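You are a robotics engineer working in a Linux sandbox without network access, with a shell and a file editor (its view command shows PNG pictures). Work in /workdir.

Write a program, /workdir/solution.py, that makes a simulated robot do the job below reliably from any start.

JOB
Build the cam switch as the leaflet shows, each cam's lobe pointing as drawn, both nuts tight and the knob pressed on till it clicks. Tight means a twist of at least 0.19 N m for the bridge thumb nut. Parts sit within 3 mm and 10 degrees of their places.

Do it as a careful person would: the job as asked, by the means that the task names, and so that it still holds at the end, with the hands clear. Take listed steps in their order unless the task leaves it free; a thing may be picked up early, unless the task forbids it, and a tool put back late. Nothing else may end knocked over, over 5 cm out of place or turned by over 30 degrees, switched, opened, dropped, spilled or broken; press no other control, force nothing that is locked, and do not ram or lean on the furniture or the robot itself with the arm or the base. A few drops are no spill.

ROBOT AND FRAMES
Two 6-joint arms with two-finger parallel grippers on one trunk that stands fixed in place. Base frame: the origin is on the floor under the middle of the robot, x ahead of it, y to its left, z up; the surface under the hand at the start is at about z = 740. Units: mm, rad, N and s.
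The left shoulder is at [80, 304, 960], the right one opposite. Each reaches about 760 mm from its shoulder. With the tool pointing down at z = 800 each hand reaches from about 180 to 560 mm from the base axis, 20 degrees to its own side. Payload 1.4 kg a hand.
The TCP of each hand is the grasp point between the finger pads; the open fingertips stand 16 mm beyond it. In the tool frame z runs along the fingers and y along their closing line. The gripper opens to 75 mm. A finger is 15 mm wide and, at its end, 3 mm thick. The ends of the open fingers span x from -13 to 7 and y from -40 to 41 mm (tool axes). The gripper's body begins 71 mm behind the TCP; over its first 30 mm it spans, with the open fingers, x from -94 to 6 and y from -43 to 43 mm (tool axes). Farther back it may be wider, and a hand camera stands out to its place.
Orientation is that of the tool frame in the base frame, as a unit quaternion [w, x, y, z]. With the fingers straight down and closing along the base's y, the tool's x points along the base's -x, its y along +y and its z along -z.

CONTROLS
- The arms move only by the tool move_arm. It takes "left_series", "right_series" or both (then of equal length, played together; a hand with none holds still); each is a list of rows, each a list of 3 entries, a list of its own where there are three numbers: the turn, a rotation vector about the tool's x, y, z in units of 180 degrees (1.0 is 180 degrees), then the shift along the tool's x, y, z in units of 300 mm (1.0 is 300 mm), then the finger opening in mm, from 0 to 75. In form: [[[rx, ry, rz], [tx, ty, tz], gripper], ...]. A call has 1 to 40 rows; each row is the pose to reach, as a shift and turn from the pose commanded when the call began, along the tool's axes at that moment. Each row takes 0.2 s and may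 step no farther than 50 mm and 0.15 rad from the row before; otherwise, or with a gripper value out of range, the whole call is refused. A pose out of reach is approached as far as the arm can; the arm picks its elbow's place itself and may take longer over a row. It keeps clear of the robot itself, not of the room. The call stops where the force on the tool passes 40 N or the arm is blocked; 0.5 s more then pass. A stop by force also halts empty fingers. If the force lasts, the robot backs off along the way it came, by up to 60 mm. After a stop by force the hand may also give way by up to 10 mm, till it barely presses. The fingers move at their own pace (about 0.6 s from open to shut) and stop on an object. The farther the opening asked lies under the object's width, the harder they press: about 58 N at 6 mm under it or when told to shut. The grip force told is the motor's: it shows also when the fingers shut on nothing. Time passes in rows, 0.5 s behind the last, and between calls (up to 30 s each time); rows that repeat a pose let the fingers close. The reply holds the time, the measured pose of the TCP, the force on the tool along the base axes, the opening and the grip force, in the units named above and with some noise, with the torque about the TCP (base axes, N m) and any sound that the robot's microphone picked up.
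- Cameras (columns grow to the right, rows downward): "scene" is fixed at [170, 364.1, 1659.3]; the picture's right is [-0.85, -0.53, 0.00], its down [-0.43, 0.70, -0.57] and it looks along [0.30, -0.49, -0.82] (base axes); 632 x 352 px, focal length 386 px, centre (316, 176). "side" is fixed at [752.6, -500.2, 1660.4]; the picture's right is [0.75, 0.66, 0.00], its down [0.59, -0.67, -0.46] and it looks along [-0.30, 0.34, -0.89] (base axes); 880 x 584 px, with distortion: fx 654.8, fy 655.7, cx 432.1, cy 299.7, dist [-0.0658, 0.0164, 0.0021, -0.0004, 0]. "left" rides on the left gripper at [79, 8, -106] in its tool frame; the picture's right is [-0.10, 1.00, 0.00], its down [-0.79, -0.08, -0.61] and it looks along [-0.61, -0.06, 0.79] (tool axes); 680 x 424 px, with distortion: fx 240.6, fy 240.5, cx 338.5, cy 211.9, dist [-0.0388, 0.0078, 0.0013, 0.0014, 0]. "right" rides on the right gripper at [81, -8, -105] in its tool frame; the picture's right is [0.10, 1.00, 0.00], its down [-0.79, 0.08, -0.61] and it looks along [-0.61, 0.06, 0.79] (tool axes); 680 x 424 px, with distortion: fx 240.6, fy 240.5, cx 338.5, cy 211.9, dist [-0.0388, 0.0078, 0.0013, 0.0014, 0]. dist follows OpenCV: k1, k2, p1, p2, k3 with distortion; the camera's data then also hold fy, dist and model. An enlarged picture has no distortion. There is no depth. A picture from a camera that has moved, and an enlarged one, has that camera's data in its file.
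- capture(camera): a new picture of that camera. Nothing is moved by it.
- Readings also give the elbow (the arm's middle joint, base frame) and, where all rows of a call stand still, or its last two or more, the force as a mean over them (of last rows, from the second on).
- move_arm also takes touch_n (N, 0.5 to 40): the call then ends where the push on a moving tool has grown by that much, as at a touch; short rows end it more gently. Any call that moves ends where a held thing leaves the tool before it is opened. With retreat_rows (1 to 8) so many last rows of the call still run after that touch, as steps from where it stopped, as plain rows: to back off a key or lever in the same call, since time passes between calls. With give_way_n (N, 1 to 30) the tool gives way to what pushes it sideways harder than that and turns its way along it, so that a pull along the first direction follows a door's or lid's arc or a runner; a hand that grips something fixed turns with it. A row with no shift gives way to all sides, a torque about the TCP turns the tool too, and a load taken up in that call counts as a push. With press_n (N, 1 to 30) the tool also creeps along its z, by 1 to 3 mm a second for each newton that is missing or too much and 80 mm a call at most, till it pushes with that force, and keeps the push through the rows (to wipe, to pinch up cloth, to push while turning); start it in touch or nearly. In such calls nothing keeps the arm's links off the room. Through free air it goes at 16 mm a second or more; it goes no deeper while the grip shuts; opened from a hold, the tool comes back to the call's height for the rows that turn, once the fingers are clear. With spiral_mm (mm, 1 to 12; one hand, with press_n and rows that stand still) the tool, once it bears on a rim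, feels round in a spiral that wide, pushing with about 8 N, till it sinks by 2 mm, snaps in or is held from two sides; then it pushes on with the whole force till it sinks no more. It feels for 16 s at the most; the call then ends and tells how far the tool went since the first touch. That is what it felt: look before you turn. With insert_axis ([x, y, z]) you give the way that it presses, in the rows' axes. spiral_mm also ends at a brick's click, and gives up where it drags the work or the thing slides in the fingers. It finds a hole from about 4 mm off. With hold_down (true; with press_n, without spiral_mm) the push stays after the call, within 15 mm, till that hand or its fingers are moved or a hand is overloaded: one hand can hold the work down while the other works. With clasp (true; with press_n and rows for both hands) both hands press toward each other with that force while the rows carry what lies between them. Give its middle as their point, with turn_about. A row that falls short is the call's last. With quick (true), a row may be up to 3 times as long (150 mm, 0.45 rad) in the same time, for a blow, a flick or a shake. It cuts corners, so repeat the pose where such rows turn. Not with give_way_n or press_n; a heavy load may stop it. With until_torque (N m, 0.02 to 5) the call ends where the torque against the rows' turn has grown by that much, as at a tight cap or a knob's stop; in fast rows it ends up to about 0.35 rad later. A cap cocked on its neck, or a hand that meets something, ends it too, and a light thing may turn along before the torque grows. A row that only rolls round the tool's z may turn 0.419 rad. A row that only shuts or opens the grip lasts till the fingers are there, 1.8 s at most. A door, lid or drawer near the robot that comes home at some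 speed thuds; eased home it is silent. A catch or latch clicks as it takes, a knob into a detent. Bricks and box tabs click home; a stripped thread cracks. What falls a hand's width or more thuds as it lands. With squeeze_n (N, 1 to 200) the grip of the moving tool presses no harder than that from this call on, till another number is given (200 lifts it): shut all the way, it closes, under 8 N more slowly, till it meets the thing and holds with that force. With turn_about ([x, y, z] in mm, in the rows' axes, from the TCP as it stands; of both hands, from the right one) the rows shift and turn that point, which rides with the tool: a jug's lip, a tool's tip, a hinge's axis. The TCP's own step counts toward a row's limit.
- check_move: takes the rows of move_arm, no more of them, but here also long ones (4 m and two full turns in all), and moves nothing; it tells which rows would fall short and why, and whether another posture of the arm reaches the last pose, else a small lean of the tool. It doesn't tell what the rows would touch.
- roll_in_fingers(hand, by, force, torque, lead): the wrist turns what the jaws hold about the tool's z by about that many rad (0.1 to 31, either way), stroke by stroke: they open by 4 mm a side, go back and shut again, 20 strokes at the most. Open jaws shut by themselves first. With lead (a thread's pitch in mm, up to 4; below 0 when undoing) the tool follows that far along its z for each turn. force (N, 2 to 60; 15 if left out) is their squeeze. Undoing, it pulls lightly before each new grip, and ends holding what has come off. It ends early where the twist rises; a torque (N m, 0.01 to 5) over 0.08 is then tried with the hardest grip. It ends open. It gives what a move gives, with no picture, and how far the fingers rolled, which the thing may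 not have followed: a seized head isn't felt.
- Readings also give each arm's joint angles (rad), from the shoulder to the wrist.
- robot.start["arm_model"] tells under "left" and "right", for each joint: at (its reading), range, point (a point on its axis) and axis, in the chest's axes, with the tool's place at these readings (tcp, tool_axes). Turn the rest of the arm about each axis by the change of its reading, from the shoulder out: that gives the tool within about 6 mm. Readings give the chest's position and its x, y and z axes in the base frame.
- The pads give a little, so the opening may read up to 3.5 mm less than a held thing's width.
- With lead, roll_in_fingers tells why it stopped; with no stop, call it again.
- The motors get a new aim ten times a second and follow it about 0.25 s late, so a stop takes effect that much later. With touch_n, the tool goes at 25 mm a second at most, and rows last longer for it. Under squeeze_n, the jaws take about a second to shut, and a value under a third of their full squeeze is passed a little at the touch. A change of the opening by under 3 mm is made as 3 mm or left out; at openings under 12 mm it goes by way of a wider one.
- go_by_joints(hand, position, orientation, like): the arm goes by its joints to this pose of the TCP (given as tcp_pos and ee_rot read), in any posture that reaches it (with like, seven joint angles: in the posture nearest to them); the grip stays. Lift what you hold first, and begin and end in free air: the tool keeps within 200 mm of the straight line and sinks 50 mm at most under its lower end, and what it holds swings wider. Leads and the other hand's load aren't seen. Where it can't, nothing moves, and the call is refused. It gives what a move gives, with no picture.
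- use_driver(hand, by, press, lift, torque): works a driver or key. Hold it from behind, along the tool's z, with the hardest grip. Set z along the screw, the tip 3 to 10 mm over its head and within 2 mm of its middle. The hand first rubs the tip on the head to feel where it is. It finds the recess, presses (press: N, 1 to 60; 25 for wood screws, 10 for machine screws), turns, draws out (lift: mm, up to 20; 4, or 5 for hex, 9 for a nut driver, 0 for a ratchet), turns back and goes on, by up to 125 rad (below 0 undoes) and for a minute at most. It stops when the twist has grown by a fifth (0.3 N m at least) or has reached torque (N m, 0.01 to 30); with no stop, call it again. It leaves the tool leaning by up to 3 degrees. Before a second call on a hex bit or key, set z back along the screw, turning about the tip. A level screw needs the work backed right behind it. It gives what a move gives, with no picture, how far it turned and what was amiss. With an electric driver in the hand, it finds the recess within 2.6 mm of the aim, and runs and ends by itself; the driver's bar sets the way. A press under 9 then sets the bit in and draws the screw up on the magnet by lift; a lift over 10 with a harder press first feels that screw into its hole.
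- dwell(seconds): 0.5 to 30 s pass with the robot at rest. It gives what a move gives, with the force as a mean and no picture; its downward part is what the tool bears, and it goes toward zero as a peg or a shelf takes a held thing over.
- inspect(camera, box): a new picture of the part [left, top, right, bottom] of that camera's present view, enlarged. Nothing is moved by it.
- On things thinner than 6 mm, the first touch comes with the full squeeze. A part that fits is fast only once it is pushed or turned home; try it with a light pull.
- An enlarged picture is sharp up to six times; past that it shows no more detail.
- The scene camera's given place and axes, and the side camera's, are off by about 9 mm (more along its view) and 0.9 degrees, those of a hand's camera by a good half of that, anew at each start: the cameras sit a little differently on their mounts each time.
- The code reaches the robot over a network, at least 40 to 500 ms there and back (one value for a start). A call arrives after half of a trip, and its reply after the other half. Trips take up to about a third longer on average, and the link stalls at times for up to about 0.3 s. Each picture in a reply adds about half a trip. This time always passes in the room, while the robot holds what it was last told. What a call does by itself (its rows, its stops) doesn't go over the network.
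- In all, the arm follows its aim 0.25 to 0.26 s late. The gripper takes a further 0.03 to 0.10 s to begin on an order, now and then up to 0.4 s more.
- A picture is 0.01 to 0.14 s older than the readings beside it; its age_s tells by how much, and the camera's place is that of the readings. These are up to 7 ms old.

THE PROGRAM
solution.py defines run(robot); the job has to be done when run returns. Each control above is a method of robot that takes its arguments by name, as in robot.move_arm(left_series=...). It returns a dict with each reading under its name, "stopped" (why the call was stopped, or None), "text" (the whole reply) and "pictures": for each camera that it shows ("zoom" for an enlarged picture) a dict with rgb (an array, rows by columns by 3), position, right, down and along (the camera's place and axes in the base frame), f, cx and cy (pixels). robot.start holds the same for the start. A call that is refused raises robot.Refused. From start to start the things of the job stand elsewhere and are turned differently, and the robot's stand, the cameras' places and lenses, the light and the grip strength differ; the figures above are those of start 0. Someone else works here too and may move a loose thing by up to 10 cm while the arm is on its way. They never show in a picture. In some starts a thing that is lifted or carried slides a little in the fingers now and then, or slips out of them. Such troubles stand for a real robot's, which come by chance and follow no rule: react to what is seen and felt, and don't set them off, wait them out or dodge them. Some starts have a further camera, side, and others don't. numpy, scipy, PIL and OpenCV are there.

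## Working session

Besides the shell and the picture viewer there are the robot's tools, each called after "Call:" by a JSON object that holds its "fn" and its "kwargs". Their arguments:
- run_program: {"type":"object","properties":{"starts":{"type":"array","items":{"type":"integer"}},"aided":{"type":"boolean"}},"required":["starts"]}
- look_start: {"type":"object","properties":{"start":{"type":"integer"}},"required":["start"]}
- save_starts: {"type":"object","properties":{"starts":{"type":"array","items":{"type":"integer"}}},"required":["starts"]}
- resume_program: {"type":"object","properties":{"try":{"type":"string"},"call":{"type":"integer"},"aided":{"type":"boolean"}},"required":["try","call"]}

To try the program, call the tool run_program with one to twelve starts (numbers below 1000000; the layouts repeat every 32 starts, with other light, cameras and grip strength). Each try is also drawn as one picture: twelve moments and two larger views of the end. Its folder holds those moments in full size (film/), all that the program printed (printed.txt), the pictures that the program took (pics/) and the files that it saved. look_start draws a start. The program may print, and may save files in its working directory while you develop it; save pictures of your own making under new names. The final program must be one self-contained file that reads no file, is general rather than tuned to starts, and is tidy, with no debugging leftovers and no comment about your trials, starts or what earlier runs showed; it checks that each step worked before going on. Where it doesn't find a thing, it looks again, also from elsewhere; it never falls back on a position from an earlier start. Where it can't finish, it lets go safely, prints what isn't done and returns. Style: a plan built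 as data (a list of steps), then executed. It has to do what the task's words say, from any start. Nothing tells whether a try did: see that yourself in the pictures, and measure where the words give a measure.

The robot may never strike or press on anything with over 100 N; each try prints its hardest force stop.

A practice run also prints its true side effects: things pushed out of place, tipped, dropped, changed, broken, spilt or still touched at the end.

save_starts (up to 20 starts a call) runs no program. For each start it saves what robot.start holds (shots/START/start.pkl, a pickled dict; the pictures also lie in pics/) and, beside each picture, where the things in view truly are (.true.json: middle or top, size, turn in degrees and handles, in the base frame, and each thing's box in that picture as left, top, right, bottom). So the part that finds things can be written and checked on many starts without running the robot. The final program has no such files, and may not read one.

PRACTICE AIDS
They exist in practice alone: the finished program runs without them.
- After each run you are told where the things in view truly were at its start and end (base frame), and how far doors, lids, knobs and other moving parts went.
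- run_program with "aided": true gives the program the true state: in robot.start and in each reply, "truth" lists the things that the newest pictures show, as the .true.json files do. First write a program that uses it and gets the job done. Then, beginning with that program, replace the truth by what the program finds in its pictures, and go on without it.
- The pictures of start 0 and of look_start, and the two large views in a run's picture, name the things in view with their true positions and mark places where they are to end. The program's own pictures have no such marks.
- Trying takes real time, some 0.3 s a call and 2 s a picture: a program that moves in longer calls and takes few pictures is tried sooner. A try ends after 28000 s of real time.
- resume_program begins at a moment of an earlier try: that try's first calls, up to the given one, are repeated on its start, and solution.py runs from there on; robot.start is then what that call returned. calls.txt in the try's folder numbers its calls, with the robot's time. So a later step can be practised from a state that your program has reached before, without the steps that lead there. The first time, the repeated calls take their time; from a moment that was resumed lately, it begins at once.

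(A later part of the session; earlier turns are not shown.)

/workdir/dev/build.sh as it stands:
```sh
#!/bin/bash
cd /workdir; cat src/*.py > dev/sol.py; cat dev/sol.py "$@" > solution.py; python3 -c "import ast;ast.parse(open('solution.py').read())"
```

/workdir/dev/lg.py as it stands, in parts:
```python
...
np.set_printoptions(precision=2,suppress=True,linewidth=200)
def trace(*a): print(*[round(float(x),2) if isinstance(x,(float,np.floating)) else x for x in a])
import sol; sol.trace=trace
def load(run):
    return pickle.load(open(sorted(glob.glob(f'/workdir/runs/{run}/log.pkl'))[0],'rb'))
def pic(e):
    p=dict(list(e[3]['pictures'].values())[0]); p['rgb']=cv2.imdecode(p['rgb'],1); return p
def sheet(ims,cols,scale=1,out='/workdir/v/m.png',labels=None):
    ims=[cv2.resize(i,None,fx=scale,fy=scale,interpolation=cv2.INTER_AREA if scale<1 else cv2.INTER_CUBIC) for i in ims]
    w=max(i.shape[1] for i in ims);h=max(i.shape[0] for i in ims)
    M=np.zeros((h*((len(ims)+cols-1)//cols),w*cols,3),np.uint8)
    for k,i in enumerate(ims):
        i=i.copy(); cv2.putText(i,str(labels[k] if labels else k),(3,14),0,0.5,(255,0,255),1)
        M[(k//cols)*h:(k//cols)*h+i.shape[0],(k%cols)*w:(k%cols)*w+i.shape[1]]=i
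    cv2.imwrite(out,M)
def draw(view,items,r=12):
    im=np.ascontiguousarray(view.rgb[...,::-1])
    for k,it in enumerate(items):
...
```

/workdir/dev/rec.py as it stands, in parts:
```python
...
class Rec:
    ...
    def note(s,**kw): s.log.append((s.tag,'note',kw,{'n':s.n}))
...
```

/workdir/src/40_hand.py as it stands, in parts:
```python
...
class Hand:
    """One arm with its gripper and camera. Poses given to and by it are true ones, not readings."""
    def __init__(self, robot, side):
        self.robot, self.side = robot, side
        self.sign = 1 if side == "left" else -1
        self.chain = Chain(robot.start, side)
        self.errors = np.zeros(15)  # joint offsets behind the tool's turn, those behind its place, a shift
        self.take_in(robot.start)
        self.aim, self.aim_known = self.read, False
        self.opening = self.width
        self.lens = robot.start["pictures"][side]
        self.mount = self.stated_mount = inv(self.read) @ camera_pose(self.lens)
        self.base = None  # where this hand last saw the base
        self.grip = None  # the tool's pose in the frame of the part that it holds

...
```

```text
[48 60] err [-0.23  0.    0.    2.48  0.27  0.23 -0.39  0.79  0.89  1.14 -0.1  -0.15] [6.04 2.21 2.22]
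real 89 cpu 6 80

start 10: the program ran to its end; ended at 0 s after 1 calls; force stops 0; side effects: none; picture: runs/016_start10/film.png
truly, at the start (base frame, mm): cam switch base middle [517.0, 85.0, 789.0], turned -56.0 degrees; fibre barrier middle [550.0, 383.0, 757.0], turned -90.0 degrees; lever switch middle [548.0, 433.0, 745.0], turned -12.0 degrees; red cam middle [426.0, -94.0, 753.0], turned -48.0 degrees; fibre barrier middle [550.0, 331.0, 757.0], turned -90.0 degrees; lever switch middle [447.0, 450.0, 745.0], turned -80.0 degrees; yellow cam middle [450.0, -279.0, 748.0], turned 24.0 degrees; fibre barrier middle [550.0, 279.0, 757.0], turned -90.0 degrees; lever switch middle [480.0, 280.0, 753.0], turned -90.0 degrees; blue cam middle [474.0, -208.0, 756.0], turned 3.0 degrees; fibre barrier middle [550.0, 227.0, 757.0], turned -90.0 degrees; lever switch middle [480.0, 228.0, 753.0], turned -90.0 degrees; white cam middle [624.0, -91.0, 756.0], turned -63.0 degrees; switch bridge middle [659.0, -200.0, 750.0], turned 35.0 degrees; bridge thumb nut middle [442.0, 362.0, 755.0], turned -171.0 degrees; bridge thumb nut middle [606.0, 231.0, 755.0], turned -122.0 degrees
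truly, at the end (base frame, mm): cam switch base middle [517.0, 85.0, 789.0], turned -56.0 degrees; fibre barrier middle [550.0, 383.0, 757.0], turned -90.0 degrees; lever switch middle [548.0, 433.0, 745.0], turned -12.0 degrees; red cam middle [426.0, -94.0, 753.0], turned -48.0 degrees; fibre barrier middle [550.0, 331.0, 757.0], turned -90.0 degrees; lever switch middle [447.0, 450.0, 745.0], turned -80.0 degrees; yellow cam middle [450.0, -279.0, 748.0], turned 24.0 degrees; fibre barrier middle [550.0, 279.0, 757.0], turned -90.0 degrees; lever switch middle [480.0, 280.0, 753.0], turned -90.0 degrees; blue cam middle [474.0, -208.0, 756.0], turned 3.0 degrees; fibre barrier middle [550.0, 227.0, 757.0], turned -90.0 degrees; lever switch middle [480.0, 228.0, 753.0], turned -90.0 degrees; white cam middle [624.0, -91.0, 756.0], turned -63.0 degrees; switch bridge middle [659.0, -200.0, 750.0], turned 35.0 degrees; bridge thumb nut middle [442.0, 362.0, 755.0], turned -171.0 degrees; bridge thumb nut middle [606.0, 231.0, 755.0], turned -122.0 degrees
<class 'list'>
Traceback (most recent call last):
  File "solution.py", line 784, in run
    try: main(robot)
         ~~~~^^^^^^^
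  File "solution.py", line 797, in main
    robot.tag='mount'; learn_mount(h)
                       ~~~~~~~~~~~^^^
  File "solution.py", line 729, in learn_mount
    hand.travel(pose([place[0], hand.sign * place[1], 900], pointing(0, -10)))
    ~~~~~~~~~~~^^^^^^^^^^^^^^^^^^^^^^^^^^^^^^^^^^^^^^^^^^^^^^^^^^^^^^^^^^^^^^^
  File "solution.py", line 671, in travel
    self.glide(shifted(A, UP * 10))
    ~~~~~~~~~~^^^^^^^^^^^^^^^^^^^^^
  File "solution.py", line 656, in glide
    return self.send(self.ramp(poses, self.q, pace))
           ~~~~~~~~~^^^^^^^^^^^^^^^^^^^^^^^^^^^^^^^^
  File "solution.py", line 625, in send
    self.take_in(self.robot.move_arm(**{self.side + "_series": series}, **options))
                 ~~~~~~~~~~~~~~~~~~~^^^^^^^^^^^^^^^^^^^^^^^^^^^^^^^^^^^^^^^^^^^^^^
  File "solution.py", line 776, in f
    r=getattr(s.r,n)(**kw); d=dict(r); s.n+=1; s.clock=r.get('clock',s.clock); d['n']=s.n
Refused: 75.1 is not a number from 0 to 75
real 0 cpu 1 1

start 12: the program ran to its end; ended at 71 s after 56 calls; force stops 0; side effects: none; picture: runs/016_start12/film.png
truly, at the start (base frame, mm): cam switch base middle [484.0, 75.0, 789.0], turned -103.0 degrees; fibre barrier middle [550.0, 383.0, 757.0], turned -90.0 degrees; lever switch middle [567.0, 446.0, 745.0], turned -58.0 degrees; red cam middle [477.0, -73.0, 756.0], turned 0.0 degrees; fibre barrier middle [550.0, 331.0, 757.0], turned -90.0 degrees; lever switch middle [652.0, 457.0, 745.0], turned 158.0 degrees; yellow cam middle [477.0, -133.0, 756.0], turned 0.0 degrees; fibre barrier middle [550.0, 279.0, 757.0], turned -90.0 degrees; lever switch middle [630.0, 201.0, 753.0], turned -3.0 degrees; blue cam middle [537.0, -154.0, 756.0], turned -138.0 degrees; fibre barrier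 middle [550.0, 227.0, 757.0], turned -90.0 degrees; lever switch middle [478.0, 249.0, 753.0], turned 30.0 degrees; white cam middle [635.0, -125.0, 756.0], turned -12.0 degrees; switch bridge middle [630.0, -220.0, 752.0], turned -6.0 degrees; bridge thumb nut middle [441.0, 458.0, 747.0], turned -110.0 degrees; bridge thumb nut middle [642.0, 247.0, 751.0], turned 40.0 degrees
truly, at the end (base frame, mm): cam switch base middle [484.0, 75.0, 789.0], turned -103.0 degrees; fibre barrier middle [550.0, 383.0, 757.0], turned -90.0 degrees; lever switch middle [567.0, 446.0, 745.0], turned -58.0 degrees; red cam middle [477.0, -73.0, 756.0], turned 0.0 degrees; fibre barrier middle [550.0, 331.0, 757.0], turned -90.0 degrees; lever switch middle [652.0, 457.0, 745.0], turned 158.0 degrees; yellow cam middle [477.0, -133.0, 756.0], turned 0.0 degrees; fibre barrier middle [550.0, 279.0, 757.0], turned -90.0 degrees; lever switch middle [630.0, 201.0, 753.0], turned -3.0 degrees; blue cam middle [537.0, -154.0, 756.0], turned -138.0 degrees; fibre barrier middle [550.0, 227.0, 757.0], turned -90.0 degrees; lever switch middle [478.0, 249.0, 753.0], turned 30.0 degrees; white cam middle [635.0, -125.0, 756.0], turned -12.0 degrees; switch bridge middle [630.0, -220.0, 752.0], turned -6.0 degrees; bridge thumb nut middle [441.0, 458.0, 747.0], turned -110.0 degrees; bridge thumb nut middle [642.0, 247.0, 751.0], turned 40.0 degrees
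0.1  -2.69] [-2.48 -1.81  0.62]
[11 14] errors [0.08] [ 484.72   79.   -102.74]
[11 14] view [457.18 158.52 926.37] 0.33
[12 17] landed [-0.99  0.28 -1.09] [-0.01 -0.07  0.36 -0.14 -0.03 -0.09]
[13 17] base 0.71 [-1.18 -0.46  0.54] [ 0.12  0.36 -0.03]
[13 17] errors [0.56 0.7 ] [ 485.     76.92 -102.8 ]
[13 17] view [410.91 128.   898.47] 0.64
[14 21] landed [0.42 0.13 3.34] [ 0.   -0.32 -0.32  0.42 -0.13 -0.13]
[15 21] base 0.79 [ 0.2  -1.37 -0.32] [0.07 0.07 0.12]
[15 21] errors [0.73 0.55 0.78] [ 484.83   76.24 -102.67]
[15 21] view [408.14  78.54 930.53] 0.3
[16 24] landed [ 0.04 -0.59 -0.81] [-0.05  0.4  -0.44  0.33  0.02 -0.05]
[17 24] base 0.83 [-0.33 -0.73  1.58] [-0.02 -0.21 -0.03]
[17 24] errors [0.63 0.71 0.57 1.15] [ 485.48   76.01 -102.62]
[17 24] view [436.06 114.24 915.65] 0.36
[18 27] landed [ 0.43  0.71 -2.24] [ 0.11  0.36 -0.07 -0.01 -0.02 -0.07]
[19 27] base 0.78 [-0.    0.77  0.63] [ 0.01 -0.02  0.12]
[19 27] errors [0.59 0.75 0.71 0.99 0.57] [ 485.66   75.84 -102.56]
[19 27] err [ 0.17 -0.   -0.   -1.65 -2.09  1.3  -0.17  0.38 -0.14 -0.46 -0.02  0.03] [-0.   0.  -1.1]
[38 45] mount right [-1.7  -5.53  2.79] [ 0.77 -0.34  0.19] [np.float64(0.94), np.float64(0.94), np.float64(0.94)]
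[40 49] first 0.77 [ 0.1  -3.17  0.88] [ 0.04 -0.96  0.38]
[40 49] errors [0.58 0.74 0.71 0.99 0.57 0.05] [ 485.03   75.42 -102.6 ]
[40 49] view [397.58  48.84 916.38] 0.34
[41 52] landed [ 0.36 -1.75  1.64] [-0.23 -0.46  0.42 -0.11 -0.2  -0.1 ]
[42 52] base 0.83 [0.05 1.79 1.36] [0.09 0.16 0.08]
[42 52] errors [0.65 0.79 0.71 1.02 0.55 0.53 0.52] [ 484.47   76.11 -102.38]
[42 52] view [433.24  10.61 898.2 ] 0.6
[43 56] landed [-1.36  0.09 -1.55] [ 0.12  0.12  0.09  0.1   0.01 -0.08]
[44 56] base 0.76 [ 2.06 -1.91 -0.51] [ 0.1   0.19 -0.16]
[44 56] errors [0.59 0.7  0.71 0.98 0.58 0.38 1.06 1.33] [ 483.99   75.25 -102.75]
[44 56] view [477.49 -22.59 911.5 ] 0.28
[45 60] landed [-0.48  0.66  1.08] [ 0.13 -0.28  0.27 -0.2   0.11  0.07]
[46 60] base 0.81 [ 0.76 -0.62 -1.11] [ 0.02  0.08 -0.05]
[46 60] errors [0.61 0.68 0.71 0.97 0.58 0.45 1.27 1.03 0.71] [ 483.4    74.91 -102.86]
[46 60] view [438.23  14.76 903.63] 0.39
[47 63] landed [-0.11 -1.7  -3.9 ] [-0.13  0.22  0.44 -0.24  0.09  0.15]
[48 63] base 0.77 [-0.5   0.26  0.24] [-0.03  0.07  0.04]
[48 63] errors [0.6  0.69 0.71 0.97 0.58 0.51 1.1  1.18 0.77 0.39] [ 483.41   74.86 -102.83]
[48 63] err [-0.09 -0.   -0.   -0.49 -0.6   0.34  0.19  0.34  0.38  0.35 -0.22  0.11] [ 1.59 -0.01  0.86]
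real 103 cpu 5 80

start 13: the program ran to its end; ended at 71 s after 56 calls; force stops 0; side effects: none; picture: runs/016_start13/film.png
truly, at the start (base frame, mm): cam switch base middle [502.0, 87.0, 789.0], turned -107.0 degrees; fibre barrier middle [550.0, 383.0, 757.0], turned -90.0 degrees; lever switch middle [492.0, 319.0, 753.0], turned -104.0 degrees; red cam middle [435.0, -104.0, 756.0], turned 153.0 degrees; fibre barrier middle [550.0, 331.0, 757.0], turned -90.0 degrees; lever switch middle [668.0, 422.0, 745.0], turned 89.0 degrees; yellow cam middle [460.0, -277.0, 748.0], turned 111.0 degrees; fibre barrier middle [550.0, 279.0, 757.0], turned -90.0 degrees; lever switch middle [428.0, 316.0, 751.0], turned 59.0 degrees; blue cam middle [518.0, -132.0, 756.0], turned 154.0 degrees; fibre barrier middle [550.0, 227.0, 757.0], turned -90.0 degrees; lever switch middle [480.0, 228.0, 753.0], turned -90.0 degrees; white cam middle [541.0, -73.0, 756.0], turned 0.0 degrees; switch bridge middle [638.0, -197.0, 751.0], turned -79.0 degrees; bridge thumb nut middle [613.0, 444.0, 747.0], turned -85.0 degrees; bridge thumb nut middle [631.0, 202.0, 755.0], turned -72.0 degrees
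truly, at the end (base frame, mm): cam switch base middle [502.0, 87.0, 789.0], turned -107.0 degrees; fibre barrier middle [550.0, 383.0, 757.0], turned -90.0 degrees; lever switch middle [492.0, 319.0, 753.0], turned -104.0 degrees; red cam middle [435.0, -104.0, 756.0], turned 153.0 degrees; fibre barrier middle [550.0, 331.0, 757.0], turned -90.0 degrees; lever switch middle [668.0, 422.0, 745.0], turned 89.0 degrees; yellow cam middle [460.0, -277.0, 748.0], turned 111.0 degrees; fibre barrier middle [550.0, 279.0, 757.0], turned -90.0 degrees; lever switch middle [428.0, 316.0, 751.0], turned 59.0 degrees; blue cam middle [518.0, -132.0, 756.0], turned 154.0 degrees; fibre barrier middle [550.0, 227.0, 757.0], turned -90.0 degrees; lever switch middle [480.0, 228.0, 753.0], turned -90.0 degrees; white cam middle [541.0, -73.0, 756.0], turned 0.0 degrees; switch bridge middle [638.0, -197.0, 751.0], turned -79.0 degrees; bridge thumb nut middle [613.0, 444.0, 747.0], turned -85.0 degrees; bridge thumb nut middle [631.0, 202.0, 755.0], turned -72.0 degrees
5 -2.63] [-2.8   1.07 -0.31]
[11 14] errors [0.07] [ 504.66   93.96 -107.03]
[11 14] view [474.64 157.76 923.71] 0.28
[12 18] landed [-1.07  0.49 -0.06] [-0.02 -0.24  0.41 -0.12 -0.15 -0.22]
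[13 18] base 0.75 [-1.68 -2.63  1.47] [-0.    0.2  -0.33]
[13 18] errors [0.71 0.71] [ 507.89   90.31 -107.3 ]
[13 18] view [440.77 126.8  897.65] 0.76
[14 21] landed [0.16 0.68 1.3 ] [ 0.07 -0.19 -0.    0.09 -0.04  0.07]
[15 21] base 0.76 [-0.65 -1.94 -0.4 ] [ 0.06 -0.13 -0.24]
[15 21] errors [1.37 0.52 1.33] [ 507.86   88.89 -107.54]
[15 21] view [437.64  82.49 923.71] 0.3
[16 25] landed [-1.3   0.82 -1.14] [-0.01 -0.1   0.41 -0.06  0.    0.17]
[17 25] base 0.77 [-2.17 -0.3   1.54] [ 0.03 -0.25 -0.11]
[17 25] errors [1.53 0.41 1.11 1.26] [ 508.04   89.38 -107.6 ]
[17 25] view [465.69 114.4  911.92] 0.27
[18 28] landed [-1.02  0.54 -0.21] [-0.04  0.09 -0.1   0.35 -0.13 -0.03]
[19 28] base 0.78 [-0.85  0.88  1.26] [-0.04 -0.18 -0.  ]
[19 28] errors [1.34 0.63 1.25 1.03 0.88] [ 508.68   89.25 -107.45]
[19 28] err [-0.08 -0.   -0.   -2.92  0.07 -0.27  0.08  0.19 -0.48 -1.07  0.01 -0.27] [ 0.   -0.   -3.69]
[38 45] mount right [-2.84  0.88  3.46] [ 0.18  0.07 -0.56] [np.float64(0.93), np.float64(0.93), np.float64(0.93)]
[40 48] first 0.69 [-3.   -8.94 -0.52] [-0.05 -1.81  0.1 ]
[40 48] errors [1.4  0.6  1.23 1.06 0.9  0.06] [ 505.55   85.81 -107.57]
[40 48] view [404.43  67.45 905.98] 0.38
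[41 52] landed [-0.85 -1.21 -0.42] [-0.04  0.08 -0.14  0.51 -0.02  0.33]
[42 52] base 0.76 [-0.04  3.63  1.77] [0.14 0.52 0.2 ]
[42 52] errors [1.51 0.72 1.23 1.09 0.91 1.05 0.97] [ 504.29   87.46 -107.01]
[42 52] view [447.5   29.32 898.  ] 0.42
[43 56] landed [-0.77 -0.82 -1.52] [ 0.01  0.13  0.06  0.18  0.03 -0.16]
[44 56] base 0.68 [ 0.92  0.27 -1.38] [-0.01  0.1  -0.07]
[44 56] errors [1.5  0.71 1.23 1.08 0.91 1.32 0.74 0.86] [ 504.14   87.53 -107.07]
[44 56] view [486.8  -13.77 905.98] 0.27
[45 59] landed [-1.06 -0.02  0.52] [ 0.13 -0.44  0.65 -0.31  0.2  -0.15]
[46 59] base 0.72 [ 0.49  1.18 -2.74] [0.11 0.01 0.09]
[46 59] errors [1.5  0.73 1.24 1.08 0.91 1.72 1.16 0.57 1.83] [ 504.4    88.28 -106.99]
[46 59] view [449.11  31.44 899.4 ] 0.36
[47 63] landed [-1.28 -1.28 -2.87] [-0.08  0.24  0.12  0.25 -0.18  0.02]
[48 63] base 0.67 [-0.38  1.11 -0.24] [-0.01 -0.01  0.08]
[48 63] errors [1.51 0.74 1.24 1.09 0.91 1.9  1.21 0.74 1.75 0.73] [ 504.43   88.32 -106.95]
[48 63] err [-0.5  -0.   -0.   -1.31 -1.14  0.04 -0.1   0.49  0.36  0.01 -0.71  0.25] [4.09 1.95 0.87]
real 98 cpu 6 80

start 15: the program ran to its end; ended at 76 s after 57 calls; force stops 0; side effects: none; picture: runs/016_start15/film.png
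truly, at the start (base frame, mm): cam switch base middle [510.0, -22.0, 789.0], turned -80.0 degrees; fibre barrier middle [550.0, 283.0, 757.0], turned -90.0 degrees; lever switch middle [468.0, 306.0, 753.0], turned 139.0 degrees; red cam middle [477.0, -173.0, 756.0], turned 0.0 degrees; fibre barrier middle [550.0, 231.0, 757.0], turned -90.0 degrees; lever switch middle [458.0, 243.0, 753.0], turned -50.0 degrees; yellow cam middle [549.0, -267.0, 756.0], turned -164.0 degrees; fibre barrier middle [550.0, 179.0, 757.0], turned -90.0 degrees; lever switch middle [454.0, 187.0, 753.0], turned -136.0 degrees; blue cam middle [477.0, -317.0, 756.0], turned 70.0 degrees; fibre barrier middle [550.0, 127.0, 757.0], turned -90.0 degrees; lever switch middle [480.0, 128.0, 753.0], turned -90.0 degrees; white cam middle [541.0, -173.0, 756.0], turned 0.0 degrees; switch bridge middle [603.0, -235.0, 752.0], turned -90.0 degrees; bridge thumb nut middle [632.0, 293.0, 755.0], turned 119.0 degrees; bridge thumb nut middle [600.0, 156.0, 755.0], turned 83.0 degrees
truly, at the end (base frame, mm): cam switch base middle [510.0, -22.0, 789.0], turned -80.0 degrees; fibre barrier middle [550.0, 283.0, 757.0], turned -90.0 degrees; lever switch middle [468.0, 306.0, 753.0], turned 139.0 degrees; red cam middle [477.0, -173.0, 756.0], turned 0.0 degrees; fibre barrier middle [550.0, 231.0, 757.0], turned -90.0 degrees; lever switch middle [458.0, 243.0, 753.0], turned -50.0 degrees; yellow cam middle [549.0, -267.0, 756.0], turned -164.0 degrees; fibre barrier middle [550.0, 179.0, 757.0], turned -90.0 degrees; lever switch middle [454.0, 187.0, 753.0], turned -136.0 degrees; blue cam middle [477.0, -317.0, 756.0], turned 70.0 degrees; fibre barrier middle [550.0, 127.0, 757.0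], turned -90.0 degrees; lever switch middle [480.0, 128.0, 753.0], turned -90.0 degrees; white cam middle [541.0, -173.0, 756.0], turned 0.0 degrees; switch bridge middle [603.0, -235.0, 752.0], turned -90.0 degrees; bridge thumb nut middle [632.0, 293.0, 755.0], turned 119.0 degrees; bridge thumb nut middle [600.0, 156.0, 755.0], turned 83.0 degrees
irst 0.76 [-2.91 -9.27  9.02] [ 0.63 -0.58 -2.59]
[11 14] errors [0.06] [503.79 -29.29 -82.67]
[11 14] view [481.53  65.72 925.72] 0.35
[12 17] landed [-1.31 -0.02  0.28] [-0.05 -0.19  0.24  0.06  0.07  0.01]
[13 17] base 0.78 [3.21 2.55 1.46] [ 0.51 -0.82  0.05]
[13 17] errors [0.26 0.26] [509.56 -22.55 -79.95]
[13 17] view [442.32  37.09 907.11] 0.73
[14 21] landed [-1.68  0.82 -0.63] [-0.09 -0.2   0.39  0.03 -0.16 -0.01]
[15 21] base 0.77 [-0.88 -1.61  1.31] [-0.02 -0.17  0.01]
[15 21] errors [0.53 0.66 0.72] [506.87 -22.48 -80.47]
[15 21] view [417.48 -11.1  930.62] 0.3
[16 24] landed [-0.92  1.   -0.04] [ 0.03 -0.34  0.59 -0.21  0.08  0.2 ]
[17 24] base 0.84 [-1.47 -1.73  0.76] [-0.15 -0.13 -0.13]
[17 24] errors [0.66 0.85 0.35 1.01] [504.97 -21.22 -80.72]
[17 24] view [450.22  29.16 917.12] 0.39
[18 28] landed [-0.81  0.45 -2.42] [-0.01  0.27  0.05  0.13  0.04  0.12]
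[19 28] base 0.77 [0.89 0.94 0.76] [-0.05 -0.15  0.1 ]
[19 28] errors [0.78 0.69 0.49 1.22 0.73] [505.43 -21.39 -80.58]
[19 28] err [-0.21  0.    0.    1.13 -0.91 -2.07  0.21  0.58  0.53  0.58  0.06 -0.06] [-0.    0.    0.08]
[39 49] mount right [  5.58  -0.15 -11.21] [0.23 0.02 0.13] [np.float64(0.94), np.float64(0.94), np.float64(0.3)]
[41 52] first 0.76 [ 4.57 10.6  12.84] [ 1.53  1.36 -0.64]
[41 52] errors [0.77 0.71 0.5  1.2  0.73 0.08] [507.39 -19.29 -80.51]
[41 52] view [419.68 -25.1  936.32] 0.28
[42 56] landed [-0.78 -0.86  0.17] [-0.01  0.03 -0.11  0.37  0.05  0.04]
[43 56] base 0.84 [-0.67  1.9   0.12] [ 0.41 -0.03 -0.26]
[43 56] errors [0.7  0.77 0.54 1.3  0.68 0.66 0.66] [507.73 -18.47 -80.15]
[43 56] view [432.07 -76.49 907.6 ] 0.78
[44 60] landed [-0.2   0.03  0.36] [-0.03 -0.09  0.06 -0.02 -0.11 -0.  ]
[45 60] base 0.83 [ 0.51 -1.82  0.72] [ 0.06 -0.07 -0.34]
[45 60] errors [0.76 0.71 0.5  1.22 0.72 1.05 1.24 0.98] [506.45 -19.51 -80.46]
[45 60] view [ 478.88 -111.1   931.54] 0.34
[46 64] landed [-1.19 -0.91 -0.32] [-0.06  0.06 -0.07  0.36  0.02  0.33]
[47 64] base 0.73 [ 0.61 -2.08 -1.36] [ 0.01 -0.28  0.01]
[47 64] errors [0.76 0.7  0.51 1.22 0.72 1.07 1.56 0.89 0.94] [504.71 -19.95 -80.47]
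[47 64] view [448.31 -65.89 922.22] 0.39
[48 68] landed [-0.35 -0.64 -1.13] [-0.13 -0.07  0.37 -0.21 -0.31 -0.3 ]
[49 68] base 0.82 [-0.8   0.78 -0.11] [-0.01 -0.08  0.06]
[49 68] errors [0.75 0.71 0.51 1.23 0.71 1.03 1.34 0.92 1.23 0.64] [504.82 -19.92 -80.41]
[49 68] err [-0.22  0.    0.    2.09  0.12 -0.8  -0.02  0.13  0.66  0.75 -0.05 -0.07] [ 1.   -0.66 -2.8 ]
real 100 cpu 6 81

start 16: the program ran to its end; ended at 0 s after 1 calls; force stops 0; side effects: none; picture: runs/016_start16/film.png
truly, at the start (base frame, mm): cam switch base middle [494.0, 76.0, 789.0], turned -83.0 degrees; fibre barrier middle [550.0, 383.0, 757.0], turned -90.0 degrees; lever switch middle [630.0, 438.0, 745.0], turned 129.0 degrees; red cam middle [477.0, -73.0, 756.0], turned 0.0 degrees; fibre barrier middle [550.0, 331.0, 757.0], turned -90.0 degrees; lever switch middle [443.0, 446.0, 745.0], turned -125.0 degrees; yellow cam middle [565.0, -240.0, 752.0], turned 165.0 degrees; fibre barrier middle [550.0, 279.0, 757.0], turned -90.0 degrees; lever switch middle [431.0, 330.0, 752.0], turned 79.0 degrees; blue cam middle [453.0, -160.0, 756.0], turned -120.0 degrees; fibre barrier middle [550.0, 227.0, 757.0], turned -90.0 degrees; lever switch middle [480.0, 228.0, 753.0], turned -90.0 degrees; white cam middle [612.0, -95.0, 756.0], turned -35.0 degrees; switch bridge middle [626.0, -173.0, 752.0], turned -1.0 degrees; bridge thumb nut middle [548.0, 453.0, 747.0], turned 171.0 degrees; bridge thumb nut middle [481.0, 283.0, 755.0], turned 73.0 degrees
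truly, at the end (base frame, mm): cam switch base middle [494.0, 76.0, 789.0], turned -83.0 degrees; fibre barrier middle [550.0, 383.0, 757.0], turned -90.0 degrees; lever switch middle [630.0, 438.0, 745.0], turned 129.0 degrees; red cam middle [477.0, -73.0, 756.0], turned 0.0 degrees; fibre barrier middle [550.0, 331.0, 757.0], turned -90.0 degrees; lever switch middle [443.0, 446.0, 745.0], turned -125.0 degrees; yellow cam middle [565.0, -240.0, 752.0], turned 165.0 degrees; fibre barrier middle [550.0, 279.0, 757.0], turned -90.0 degrees; lever switch middle [431.0, 330.0, 752.0], turned 79.0 degrees; blue cam middle [453.0, -160.0, 756.0], turned -120.0 degrees; fibre barrier middle [550.0, 227.0, 757.0], turned -90.0 degrees; lever switch middle [480.0, 228.0, 753.0], turned -90.0 degrees; white cam middle [612.0, -95.0, 756.0], turned -35.0 degrees; switch bridge middle [626.0, -173.0, 752.0], turned -1.0 degrees; bridge thumb nut middle [548.0, 453.0, 747.0], turned 171.0 degrees; bridge thumb nut middle [481.0, 283.0, 755.0], turned 73.0 degrees
<class 'list'>
Traceback (most recent call last):
  File "solution.py", line 784, in run
    try: main(robot)
         ~~~~^^^^^^^
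  File "solution.py", line 797, in main
    robot.tag='mount'; learn_mount(h)
                       ~~~~~~~~~~~^^^
  File "solution.py", line 729, in learn_mount
    hand.travel(pose([place[0], hand.sign * place[1], 900], pointing(0, -10)))
    ~~~~~~~~~~~^^^^^^^^^^^^^^^^^^^^^^^^^^^^^^^^^^^^^^^^^^^^^^^^^^^^^^^^^^^^^^^
  File "solution.py", line 671, in travel
    self.glide(shifted(A, UP * 10))
    ~~~~~~~~~~^^^^^^^^^^^^^^^^^^^^^
  File "solution.py", line 656, in glide
    return self.send(self.ramp(poses, self.q, pace))
           ~~~~~~~~~^^^^^^^^^^^^^^^^^^^^^^^^^^^^^^^^
  File "solution.py", line 625, in send
    self.take_in(self.robot.move_arm(**{self.side + "_series": series}, **options))
                 ~~~~~~~~~~~~~~~~~~~^^^^^^^^^^^^^^^^^^^^^^^^^^^^^^^^^^^^^^^^^^^^^^
  File "solution.py", line 776, in f
    r=getattr(s.r,n)(**kw); d=dict(r); s.n+=1; s.clock=r.get('clock',s.clock); d['n']=s.n
Refused: 75.1 is not a number from 0 to 75
real 0 cpu 1 1

start 18: the program ran to its end; ended at 88 s after 56 calls; force stops 0; side effects: none; picture: runs/016_start18/film.png
truly, at the start (base frame, mm): cam switch base middle [544.0, -62.0, 789.0], turned -80.0 degrees; fibre barrier middle [550.0, 233.0, 757.0], turned -90.0 degrees; lever switch middle [563.0, 304.0, 745.0], turned 5.0 degrees; red cam middle [477.0, -223.0, 756.0], turned 0.0 degrees; fibre barrier middle [550.0, 181.0, 757.0], turned -90.0 degrees; lever switch middle [614.0, 244.0, 753.0], turned 90.0 degrees; yellow cam middle [673.0, -367.0, 748.0], turned -137.0 degrees; fibre barrier middle [550.0, 129.0, 757.0], turned -90.0 degrees; lever switch middle [430.0, 219.0, 750.0], turned -178.0 degrees; blue cam middle [521.0, -435.0, 748.0], turned 70.0 degrees; fibre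 barrier middle [550.0, 77.0, 757.0], turned -90.0 degrees; lever switch middle [495.0, 122.0, 753.0], turned -125.0 degrees; white cam middle [550.0, -270.0, 756.0], turned -42.0 degrees; switch bridge middle [603.0, -285.0, 752.0], turned -90.0 degrees; bridge thumb nut middle [499.0, 309.0, 747.0], turned -3.0 degrees; bridge thumb nut middle [626.0, 83.0, 755.0], turned -33.0 degrees
truly, at the end (base frame, mm): cam switch base middle [544.0, -62.0, 789.0], turned -80.0 degrees; fibre barrier middle [550.0, 233.0, 757.0], turned -90.0 degrees; lever switch middle [563.0, 304.0, 745.0], turned 5.0 degrees; red cam middle [477.0, -223.0, 756.0], turned 0.0 degrees; fibre barrier middle [550.0, 181.0, 757.0], turned -90.0 degrees; lever switch middle [614.0, 244.0, 753.0], turned 90.0 degrees; yellow cam middle [673.0, -367.0, 748.0], turned -137.0 degrees; fibre barrier middle [550.0, 129.0, 757.0], turned -90.0 degrees; lever switch middle [430.0, 219.0, 750.0], turned -178.0 degrees; blue cam middle [521.0, -435.0, 748.0], turned 70.0 degrees; fibre barrier middle [550.0, 77.0, 757.0], turned -90.0 degrees; lever switch middle [495.0, 122.0, 753.0], turned -125.0 degrees; white cam middle [550.0, -270.0, 756.0], turned -42.0 degrees; switch bridge middle [603.0, -285.0, 752.0], turned -90.0 degrees; bridge thumb nut middle [499.0, 309.0, 747.0], turned -3.0 degrees; bridge thumb nut middle [626.0, 83.0, 755.0], turned -33.0 degrees
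.75 [-3.53 -5.21  4.82] [ 0.03 -0.13 -1.36]
[11 16] errors [0.04] [539.9  -66.58 -81.39]
[11 16] view [514.28  44.16 910.09] 0.31
[12 20] landed [ 0.76 -0.39  0.08] [-0.05  0.2  -0.38  0.15 -0.12  0.14]
[13 20] base 0.81 [3.11 3.53 2.73] [ 0.64 -0.53  0.51]
[13 20] errors [0.78 0.78] [545.55 -60.53 -79.11]
[13 20] view [482.93  -2.86 907.91] 0.32
[14 24] landed [-1.45  3.12 -5.06] [ 0.22  0.    0.98 -0.26  0.11  0.12]
[15 24] base 0.76 [-1.5  -1.73  1.46] [ 0.07 -0.14  0.03]
[15 24] errors [0.85 0.78 0.85] [542.75 -60.02 -79.51]
[15 24] view [436.62 -46.5  915.85] 0.28
[16 28] landed [-0.97  1.64 -2.79] [ 0.05 -0.02  0.57 -0.13  0.03  0.16]
[17 28] base 0.82 [-1.24 -0.42  1.49] [ 0.02 -0.16  0.02]
[17 28] errors [1.17 0.78 0.44 0.93] [540.69 -59.86 -79.76]
[17 28] view [479.79  -3.51 909.37] 0.25
[18 33] landed [ 0.27 -1.    2.05] [-0.09  0.12 -0.65  0.41 -0.02  0.15]
[19 33] base 0.78 [0.48 1.17 0.05] [-0.06 -0.03  0.19]
[19 33] errors [1.21 0.62 0.65 0.95 0.81] [540.71 -59.9  -79.66]
[19 33] err [-0.12  0.    0.    0.33 -0.67 -1.42  0.12  0.61  0.37  0.56  0.13 -0.03] [-0.    0.    1.19]
[39 58] mount right [-1.53 -2.79  2.06] [-0.09 -0.27 -0.07] [np.float64(0.95), np.float64(0.95), np.float64(0.95)]
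[41 62] first 0.67 [-1.64 -8.34 -5.28] [-1.51 -3.8   4.83]
[41 62] errors [1.21 0.59 0.67 0.94 0.81 0.08] [543.48 -62.64 -79.57]
[41 62] view [458.92 -61.72 921.8 ] 0.29
[42 67] landed [-2.68 -0.89 -0.91] [ 0.08 -0.44  0.93 -0.17  0.01  0.09]
[43 67] base 0.8 [-1.1  -0.01  3.96] [-0.81 -0.16  0.36]
[43 67] errors [1.2  0.64 0.64 0.93 0.83 1.45 1.47] [544.67 -62.03 -79.73]
[43 67] view [ 475.33 -108.28  899.03] 0.68
[44 71] landed [-0.88 -0.01  0.92] [ 0.01 -0.16  0.02  0.21 -0.09  0.05]
[45 71] base 0.77 [ 1.25  1.21 -1.12] [-0.37 -0.09  0.33]
[45 71] errors [1.2  0.59 0.67 0.96 0.81 1.92 1.88 0.93] [545.96 -61.69 -79.49]
[45 71] view [ 512.78 -147.01  917.23] 0.31
[46 75] landed [-0.98 -0.67 -0.79] [ 0.03 -0.12  0.36 -0.05  0.19 -0.04]
[47 75] base 0.74 [ 1.85  2.5  -0.63] [-0.27 -0.2   0.36]
[47 75] errors [1.2  0.54 0.71 1.03 0.76 2.14 1.85 0.65 1.12] [548.22 -61.31 -79.11]
[47 75] view [ 491.91 -101.16  908.25] 0.34
[48 80] landed [-1.06 -0.64 -1.49] [-0.03 -0.03  0.37 -0.07 -0.08 -0.18]
[49 80] base 0.8 [-0.68  0.21  1.13] [-0.13  0.04  0.28]
[49 80] errors [1.2  0.54 0.71 1.03 0.76 2.27 1.55 0.6  1.2  0.87] [548.51 -61.12 -79.1 ]
[49 80] err [ 0.06 -0.   -0.   -3.28 -0.89  5.17 -0.4   0.17 -0.57 -0.58 -0.03  0.62] [-4.68  3.87 -2.42]
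real 117 cpu 6 80

start 19: the program ran to its end; ended at 92 s after 56 calls; force stops 0; side effects: none; picture: runs/016_start19/film.png
truly, at the start (base frame, mm): cam switch base middle [515.0, 70.0, 789.0], turned -96.0 degrees; fibre barrier middle [550.0, 383.0, 757.0], turned -90.0 degrees; lever switch middle [597.0, 455.0, 745.0], turned -29.0 degrees; red cam middle [477.0, -73.0, 756.0], turned 0.0 degrees; fibre barrier middle [550.0, 331.0, 757.0], turned -90.0 degrees; lever switch middle [521.0, 453.0, 745.0], turned 20.0 degrees; yellow cam middle [477.0, -162.0, 756.0], turned 79.0 degrees; fibre barrier middle [550.0, 279.0, 757.0], turned -90.0 degrees; lever switch middle [480.0, 280.0, 753.0], turned -90.0 degrees; blue cam middle [464.0, -242.0, 752.0], turned -140.0 degrees; fibre barrier middle [550.0, 227.0, 757.0], turned -90.0 degrees; lever switch middle [480.0, 228.0, 753.0], turned -90.0 degrees; white cam middle [552.0, -112.0, 756.0], turned -133.0 degrees; switch bridge middle [637.0, -178.0, 752.0], turned 179.0 degrees; bridge thumb nut middle [661.0, 364.0, 747.0], turned -90.0 degrees; bridge thumb nut middle [599.0, 239.0, 755.0], turned -49.0 degrees
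truly, at the end (base frame, mm): cam switch base middle [515.0, 70.0, 789.0], turned -96.0 degrees; fibre barrier middle [550.0, 383.0, 757.0], turned -90.0 degrees; lever switch middle [597.0, 455.0, 745.0], turned -29.0 degrees; red cam middle [477.0, -73.0, 756.0], turned 0.0 degrees; fibre barrier middle [550.0, 331.0, 757.0], turned -90.0 degrees; lever switch middle [521.0, 453.0, 745.0], turned 20.0 degrees; yellow cam middle [477.0, -162.0, 756.0], turned 79.0 degrees; fibre barrier middle [550.0, 279.0, 757.0], turned -90.0 degrees; lever switch middle [480.0, 280.0, 753.0], turned -90.0 degrees; blue cam middle [464.0, -242.0, 752.0], turned -140.0 degrees; fibre barrier middle [550.0, 227.0, 757.0], turned -90.0 degrees; lever switch middle [480.0, 228.0, 753.0], turned -90.0 degrees; white cam middle [552.0, -112.0, 756.0], turned -133.0 degrees; switch bridge middle [637.0, -178.0, 752.0], turned 179.0 degrees; bridge thumb nut middle [661.0, 364.0, 747.0], turned -90.0 degrees; bridge thumb nut middle [599.0, 239.0, 755.0], turned -49.0 degrees
0.95)]
[11 17] first 0.76 [10.    0.07 13.47] [2.56 0.36 2.07]
[11 17] errors [0.07] [515.29  70.39 -93.74]
[11 17] view [482.46 148.08 924.13] 0.33
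[12 21] landed [-1.72 -0.24 -0.34] [-0.07 -0.21  0.39 -0.06  0.02 -0.36]
[13 21] base 0.75 [ 2.53  0.95 -2.06] [-0.41  0.72  0.25]
[13 21] errors [0.87 0.88] [510.31  67.44 -95.39]
[13 21] view [433.15 113.75 896.06] 0.76
[14 26] landed [-0.3   1.57  0.43] [ 0.05 -0.2   0.17  0.07 -0.28  0.11]
[15 26] base 0.78 [-1.35 -1.85  1.28] [ 0.07 -0.17  0.15]
[15 26] errors [0.87 1.74 1.08] [508.62  65.44 -95.98]
[15 26] view [431.71  62.22 928.34] 0.28
[16 30] landed [0.46 1.38 0.15] [ 0.13  0.13 -0.26  0.29 -0.1   0.23]
[17 30] base 0.83 [-0.81 -2.17  0.27] [0.08 0.03 0.01]
[17 30] errors [0.88 2.55 0.59 1.5 ] [508.07  65.38 -96.22]
[17 30] view [455.27  99.41 913.41] 0.36
[18 34] landed [-1.12 -0.77 -1.44] [ 0.02  0.12  0.1   0.02  0.42 -0.17]
[19 34] base 0.81 [0.44 1.65 0.36] [0.03 0.09 0.15]
[19 34] errors [1.01 1.91 0.82 1.97 1.13] [507.62  65.26 -96.06]
[19 34] err [ 0.42  0.    0.    2.07  2.51  2.07 -0.42  0.08  0.66  0.95  0.06 -0.01] [-0.  -0.  -2.7]
[38 58] mount right [-10.84  -0.11   5.87] [ 0.08 -0.61 -0.13] [np.float64(0.94), np.float64(0.94), np.float64(0.94)]
[40 62] first 0.72 [ 3.68 21.31 26.24] [-0.29  5.79 -2.8 ]
[40 62] errors [1.   1.93 0.84 1.96 1.15 0.09] [508.87  70.75 -96.  ]
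[40 62] view [424.09  55.07 913.4 ] 0.28
[41 67] landed [0.59 0.67 2.13] [-0.03 -0.01 -0.41  0.17 -0.12 -0.09]
[42 67] base 0.77 [-0.37  3.98  1.75] [0.02 0.43 0.26]
[42 67] errors [1.04 1.73 0.92 1.98 1.02 1.22 1.31] [508.17  72.18 -95.41]
[42 67] view [458.42  21.05 900.04] 0.44
[43 71] landed [-1.19 -0.4  -4.09] [-0.06  0.09  0.72 -0.54 -0.32 -0.01]
[44 71] base 0.75 [ 0.84 -2.9   1.95] [ 0.52  0.1  -0.13]
[44 71] errors [1.01 1.88 0.84 1.96 1.13 0.81 2.46 1.35] [507.03  69.32 -95.99]
[44 71] view [491.02 -22.08 908.74] 0.34
[45 76] landed [-0.32  0.46  1.24] [ 0.08  0.22 -0.71  0.67  0.08  0.08]
[46 76] base 0.77 [ 0.68 -3.03  0.64] [ 0.38 -0.06  0.07]
[46 76] errors [0.99 1.92 0.8  1.93 1.16 0.94 2.69 0.77 1.3 ] [504.73  67.13 -96.31]
[46 76] view [456.53  17.29 901.26] 0.43
[47 80] landed [ 0.07 -1.48 -3.56] [-0.11  0.13  0.52 -0.39  0.08 -0.03]
[48 80] base 0.75 [-0.91  1.06  0.42] [-0.09  0.02  0.07]
[48 80] errors [1.   1.89 0.81 1.94 1.15 0.96 2.42 0.82 1.59 0.79] [504.75  67.15 -96.24]
[48 80] err [-0.01  0.    0.    3.46  3.51 -3.8  -0.06  0.71  1.    1.54  0.23 -0.35] [ 2.19 -2.16  0.37]
real 112 cpu 6 80
```

```bash
cd /workdir; sed -i 's/self.opening = self.width$/self.opening = 75/' src/40_hand.py; python3 - <<'E'
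s=open('dev/rec.py').read()
a=s.index('def trace')
s=s[:a]+'''def trace(*a):
    with open('trace.txt','a') as f: print(f'[{REC[0].n if REC else 0} {REC[0].clock if REC else 0:.0f}]',*[round(float(x),2) if isinstance(x,(float,np.floating)) else x for x in a],file=f)
REC=[]
_send=Hand.send
def _logged(self,aims,openings=None,**o):
    q0=self.q; ok=_send(self,aims,openings,**o)
    if REC: REC[0].note(send=self.side,q0=q0,aims=np.array(aims),q1=self.q,ok=ok,tool=self.tool)
    return ok
Hand.send=_logged
_look=Hand.look
def _looked(self,points):
    v=_look(self,points)
    if REC: REC[0].note(look=self.side,cam=v.camera,tool=self.tool,width=self.width,base=self.base,grip=self.grip)
    return v
Hand.look=_looked
'''
open('dev/rec.py','w').write(s)
E
dev/build.sh; python3 - <<'E'
import sys; sys.path.insert(0,'/workdir/dev')
from lg import *
A=[];Z=[];lab=[]
for n in (1,2,5,7,8,12,13,15,18,19):
    st,L=load(f'016_start{n}')
    for e in L:
        if e[1]=='inspect' and e[0]=='leaflet': A.append(pic(e)['rgb'][::-1,::-1,::-1]); lab.append(n)
        if e[1]=='inspect' and e[0]=='zone': Z.append(pic(e)['rgb'][::-1,::-1,::-1])
print([a.shape for a in A[:3]+Z[:3]])
sheet(A[:6],3,1,'/workdir/v/m.png',lab); sheet(Z[:12],3,0.9,'/workdir/v/m2.png')
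E
```

```text
[(423, 680, 3), (423, 680, 3), (423, 680, 3), (423, 680, 3), (423, 680, 3), (423, 680, 3)]
```

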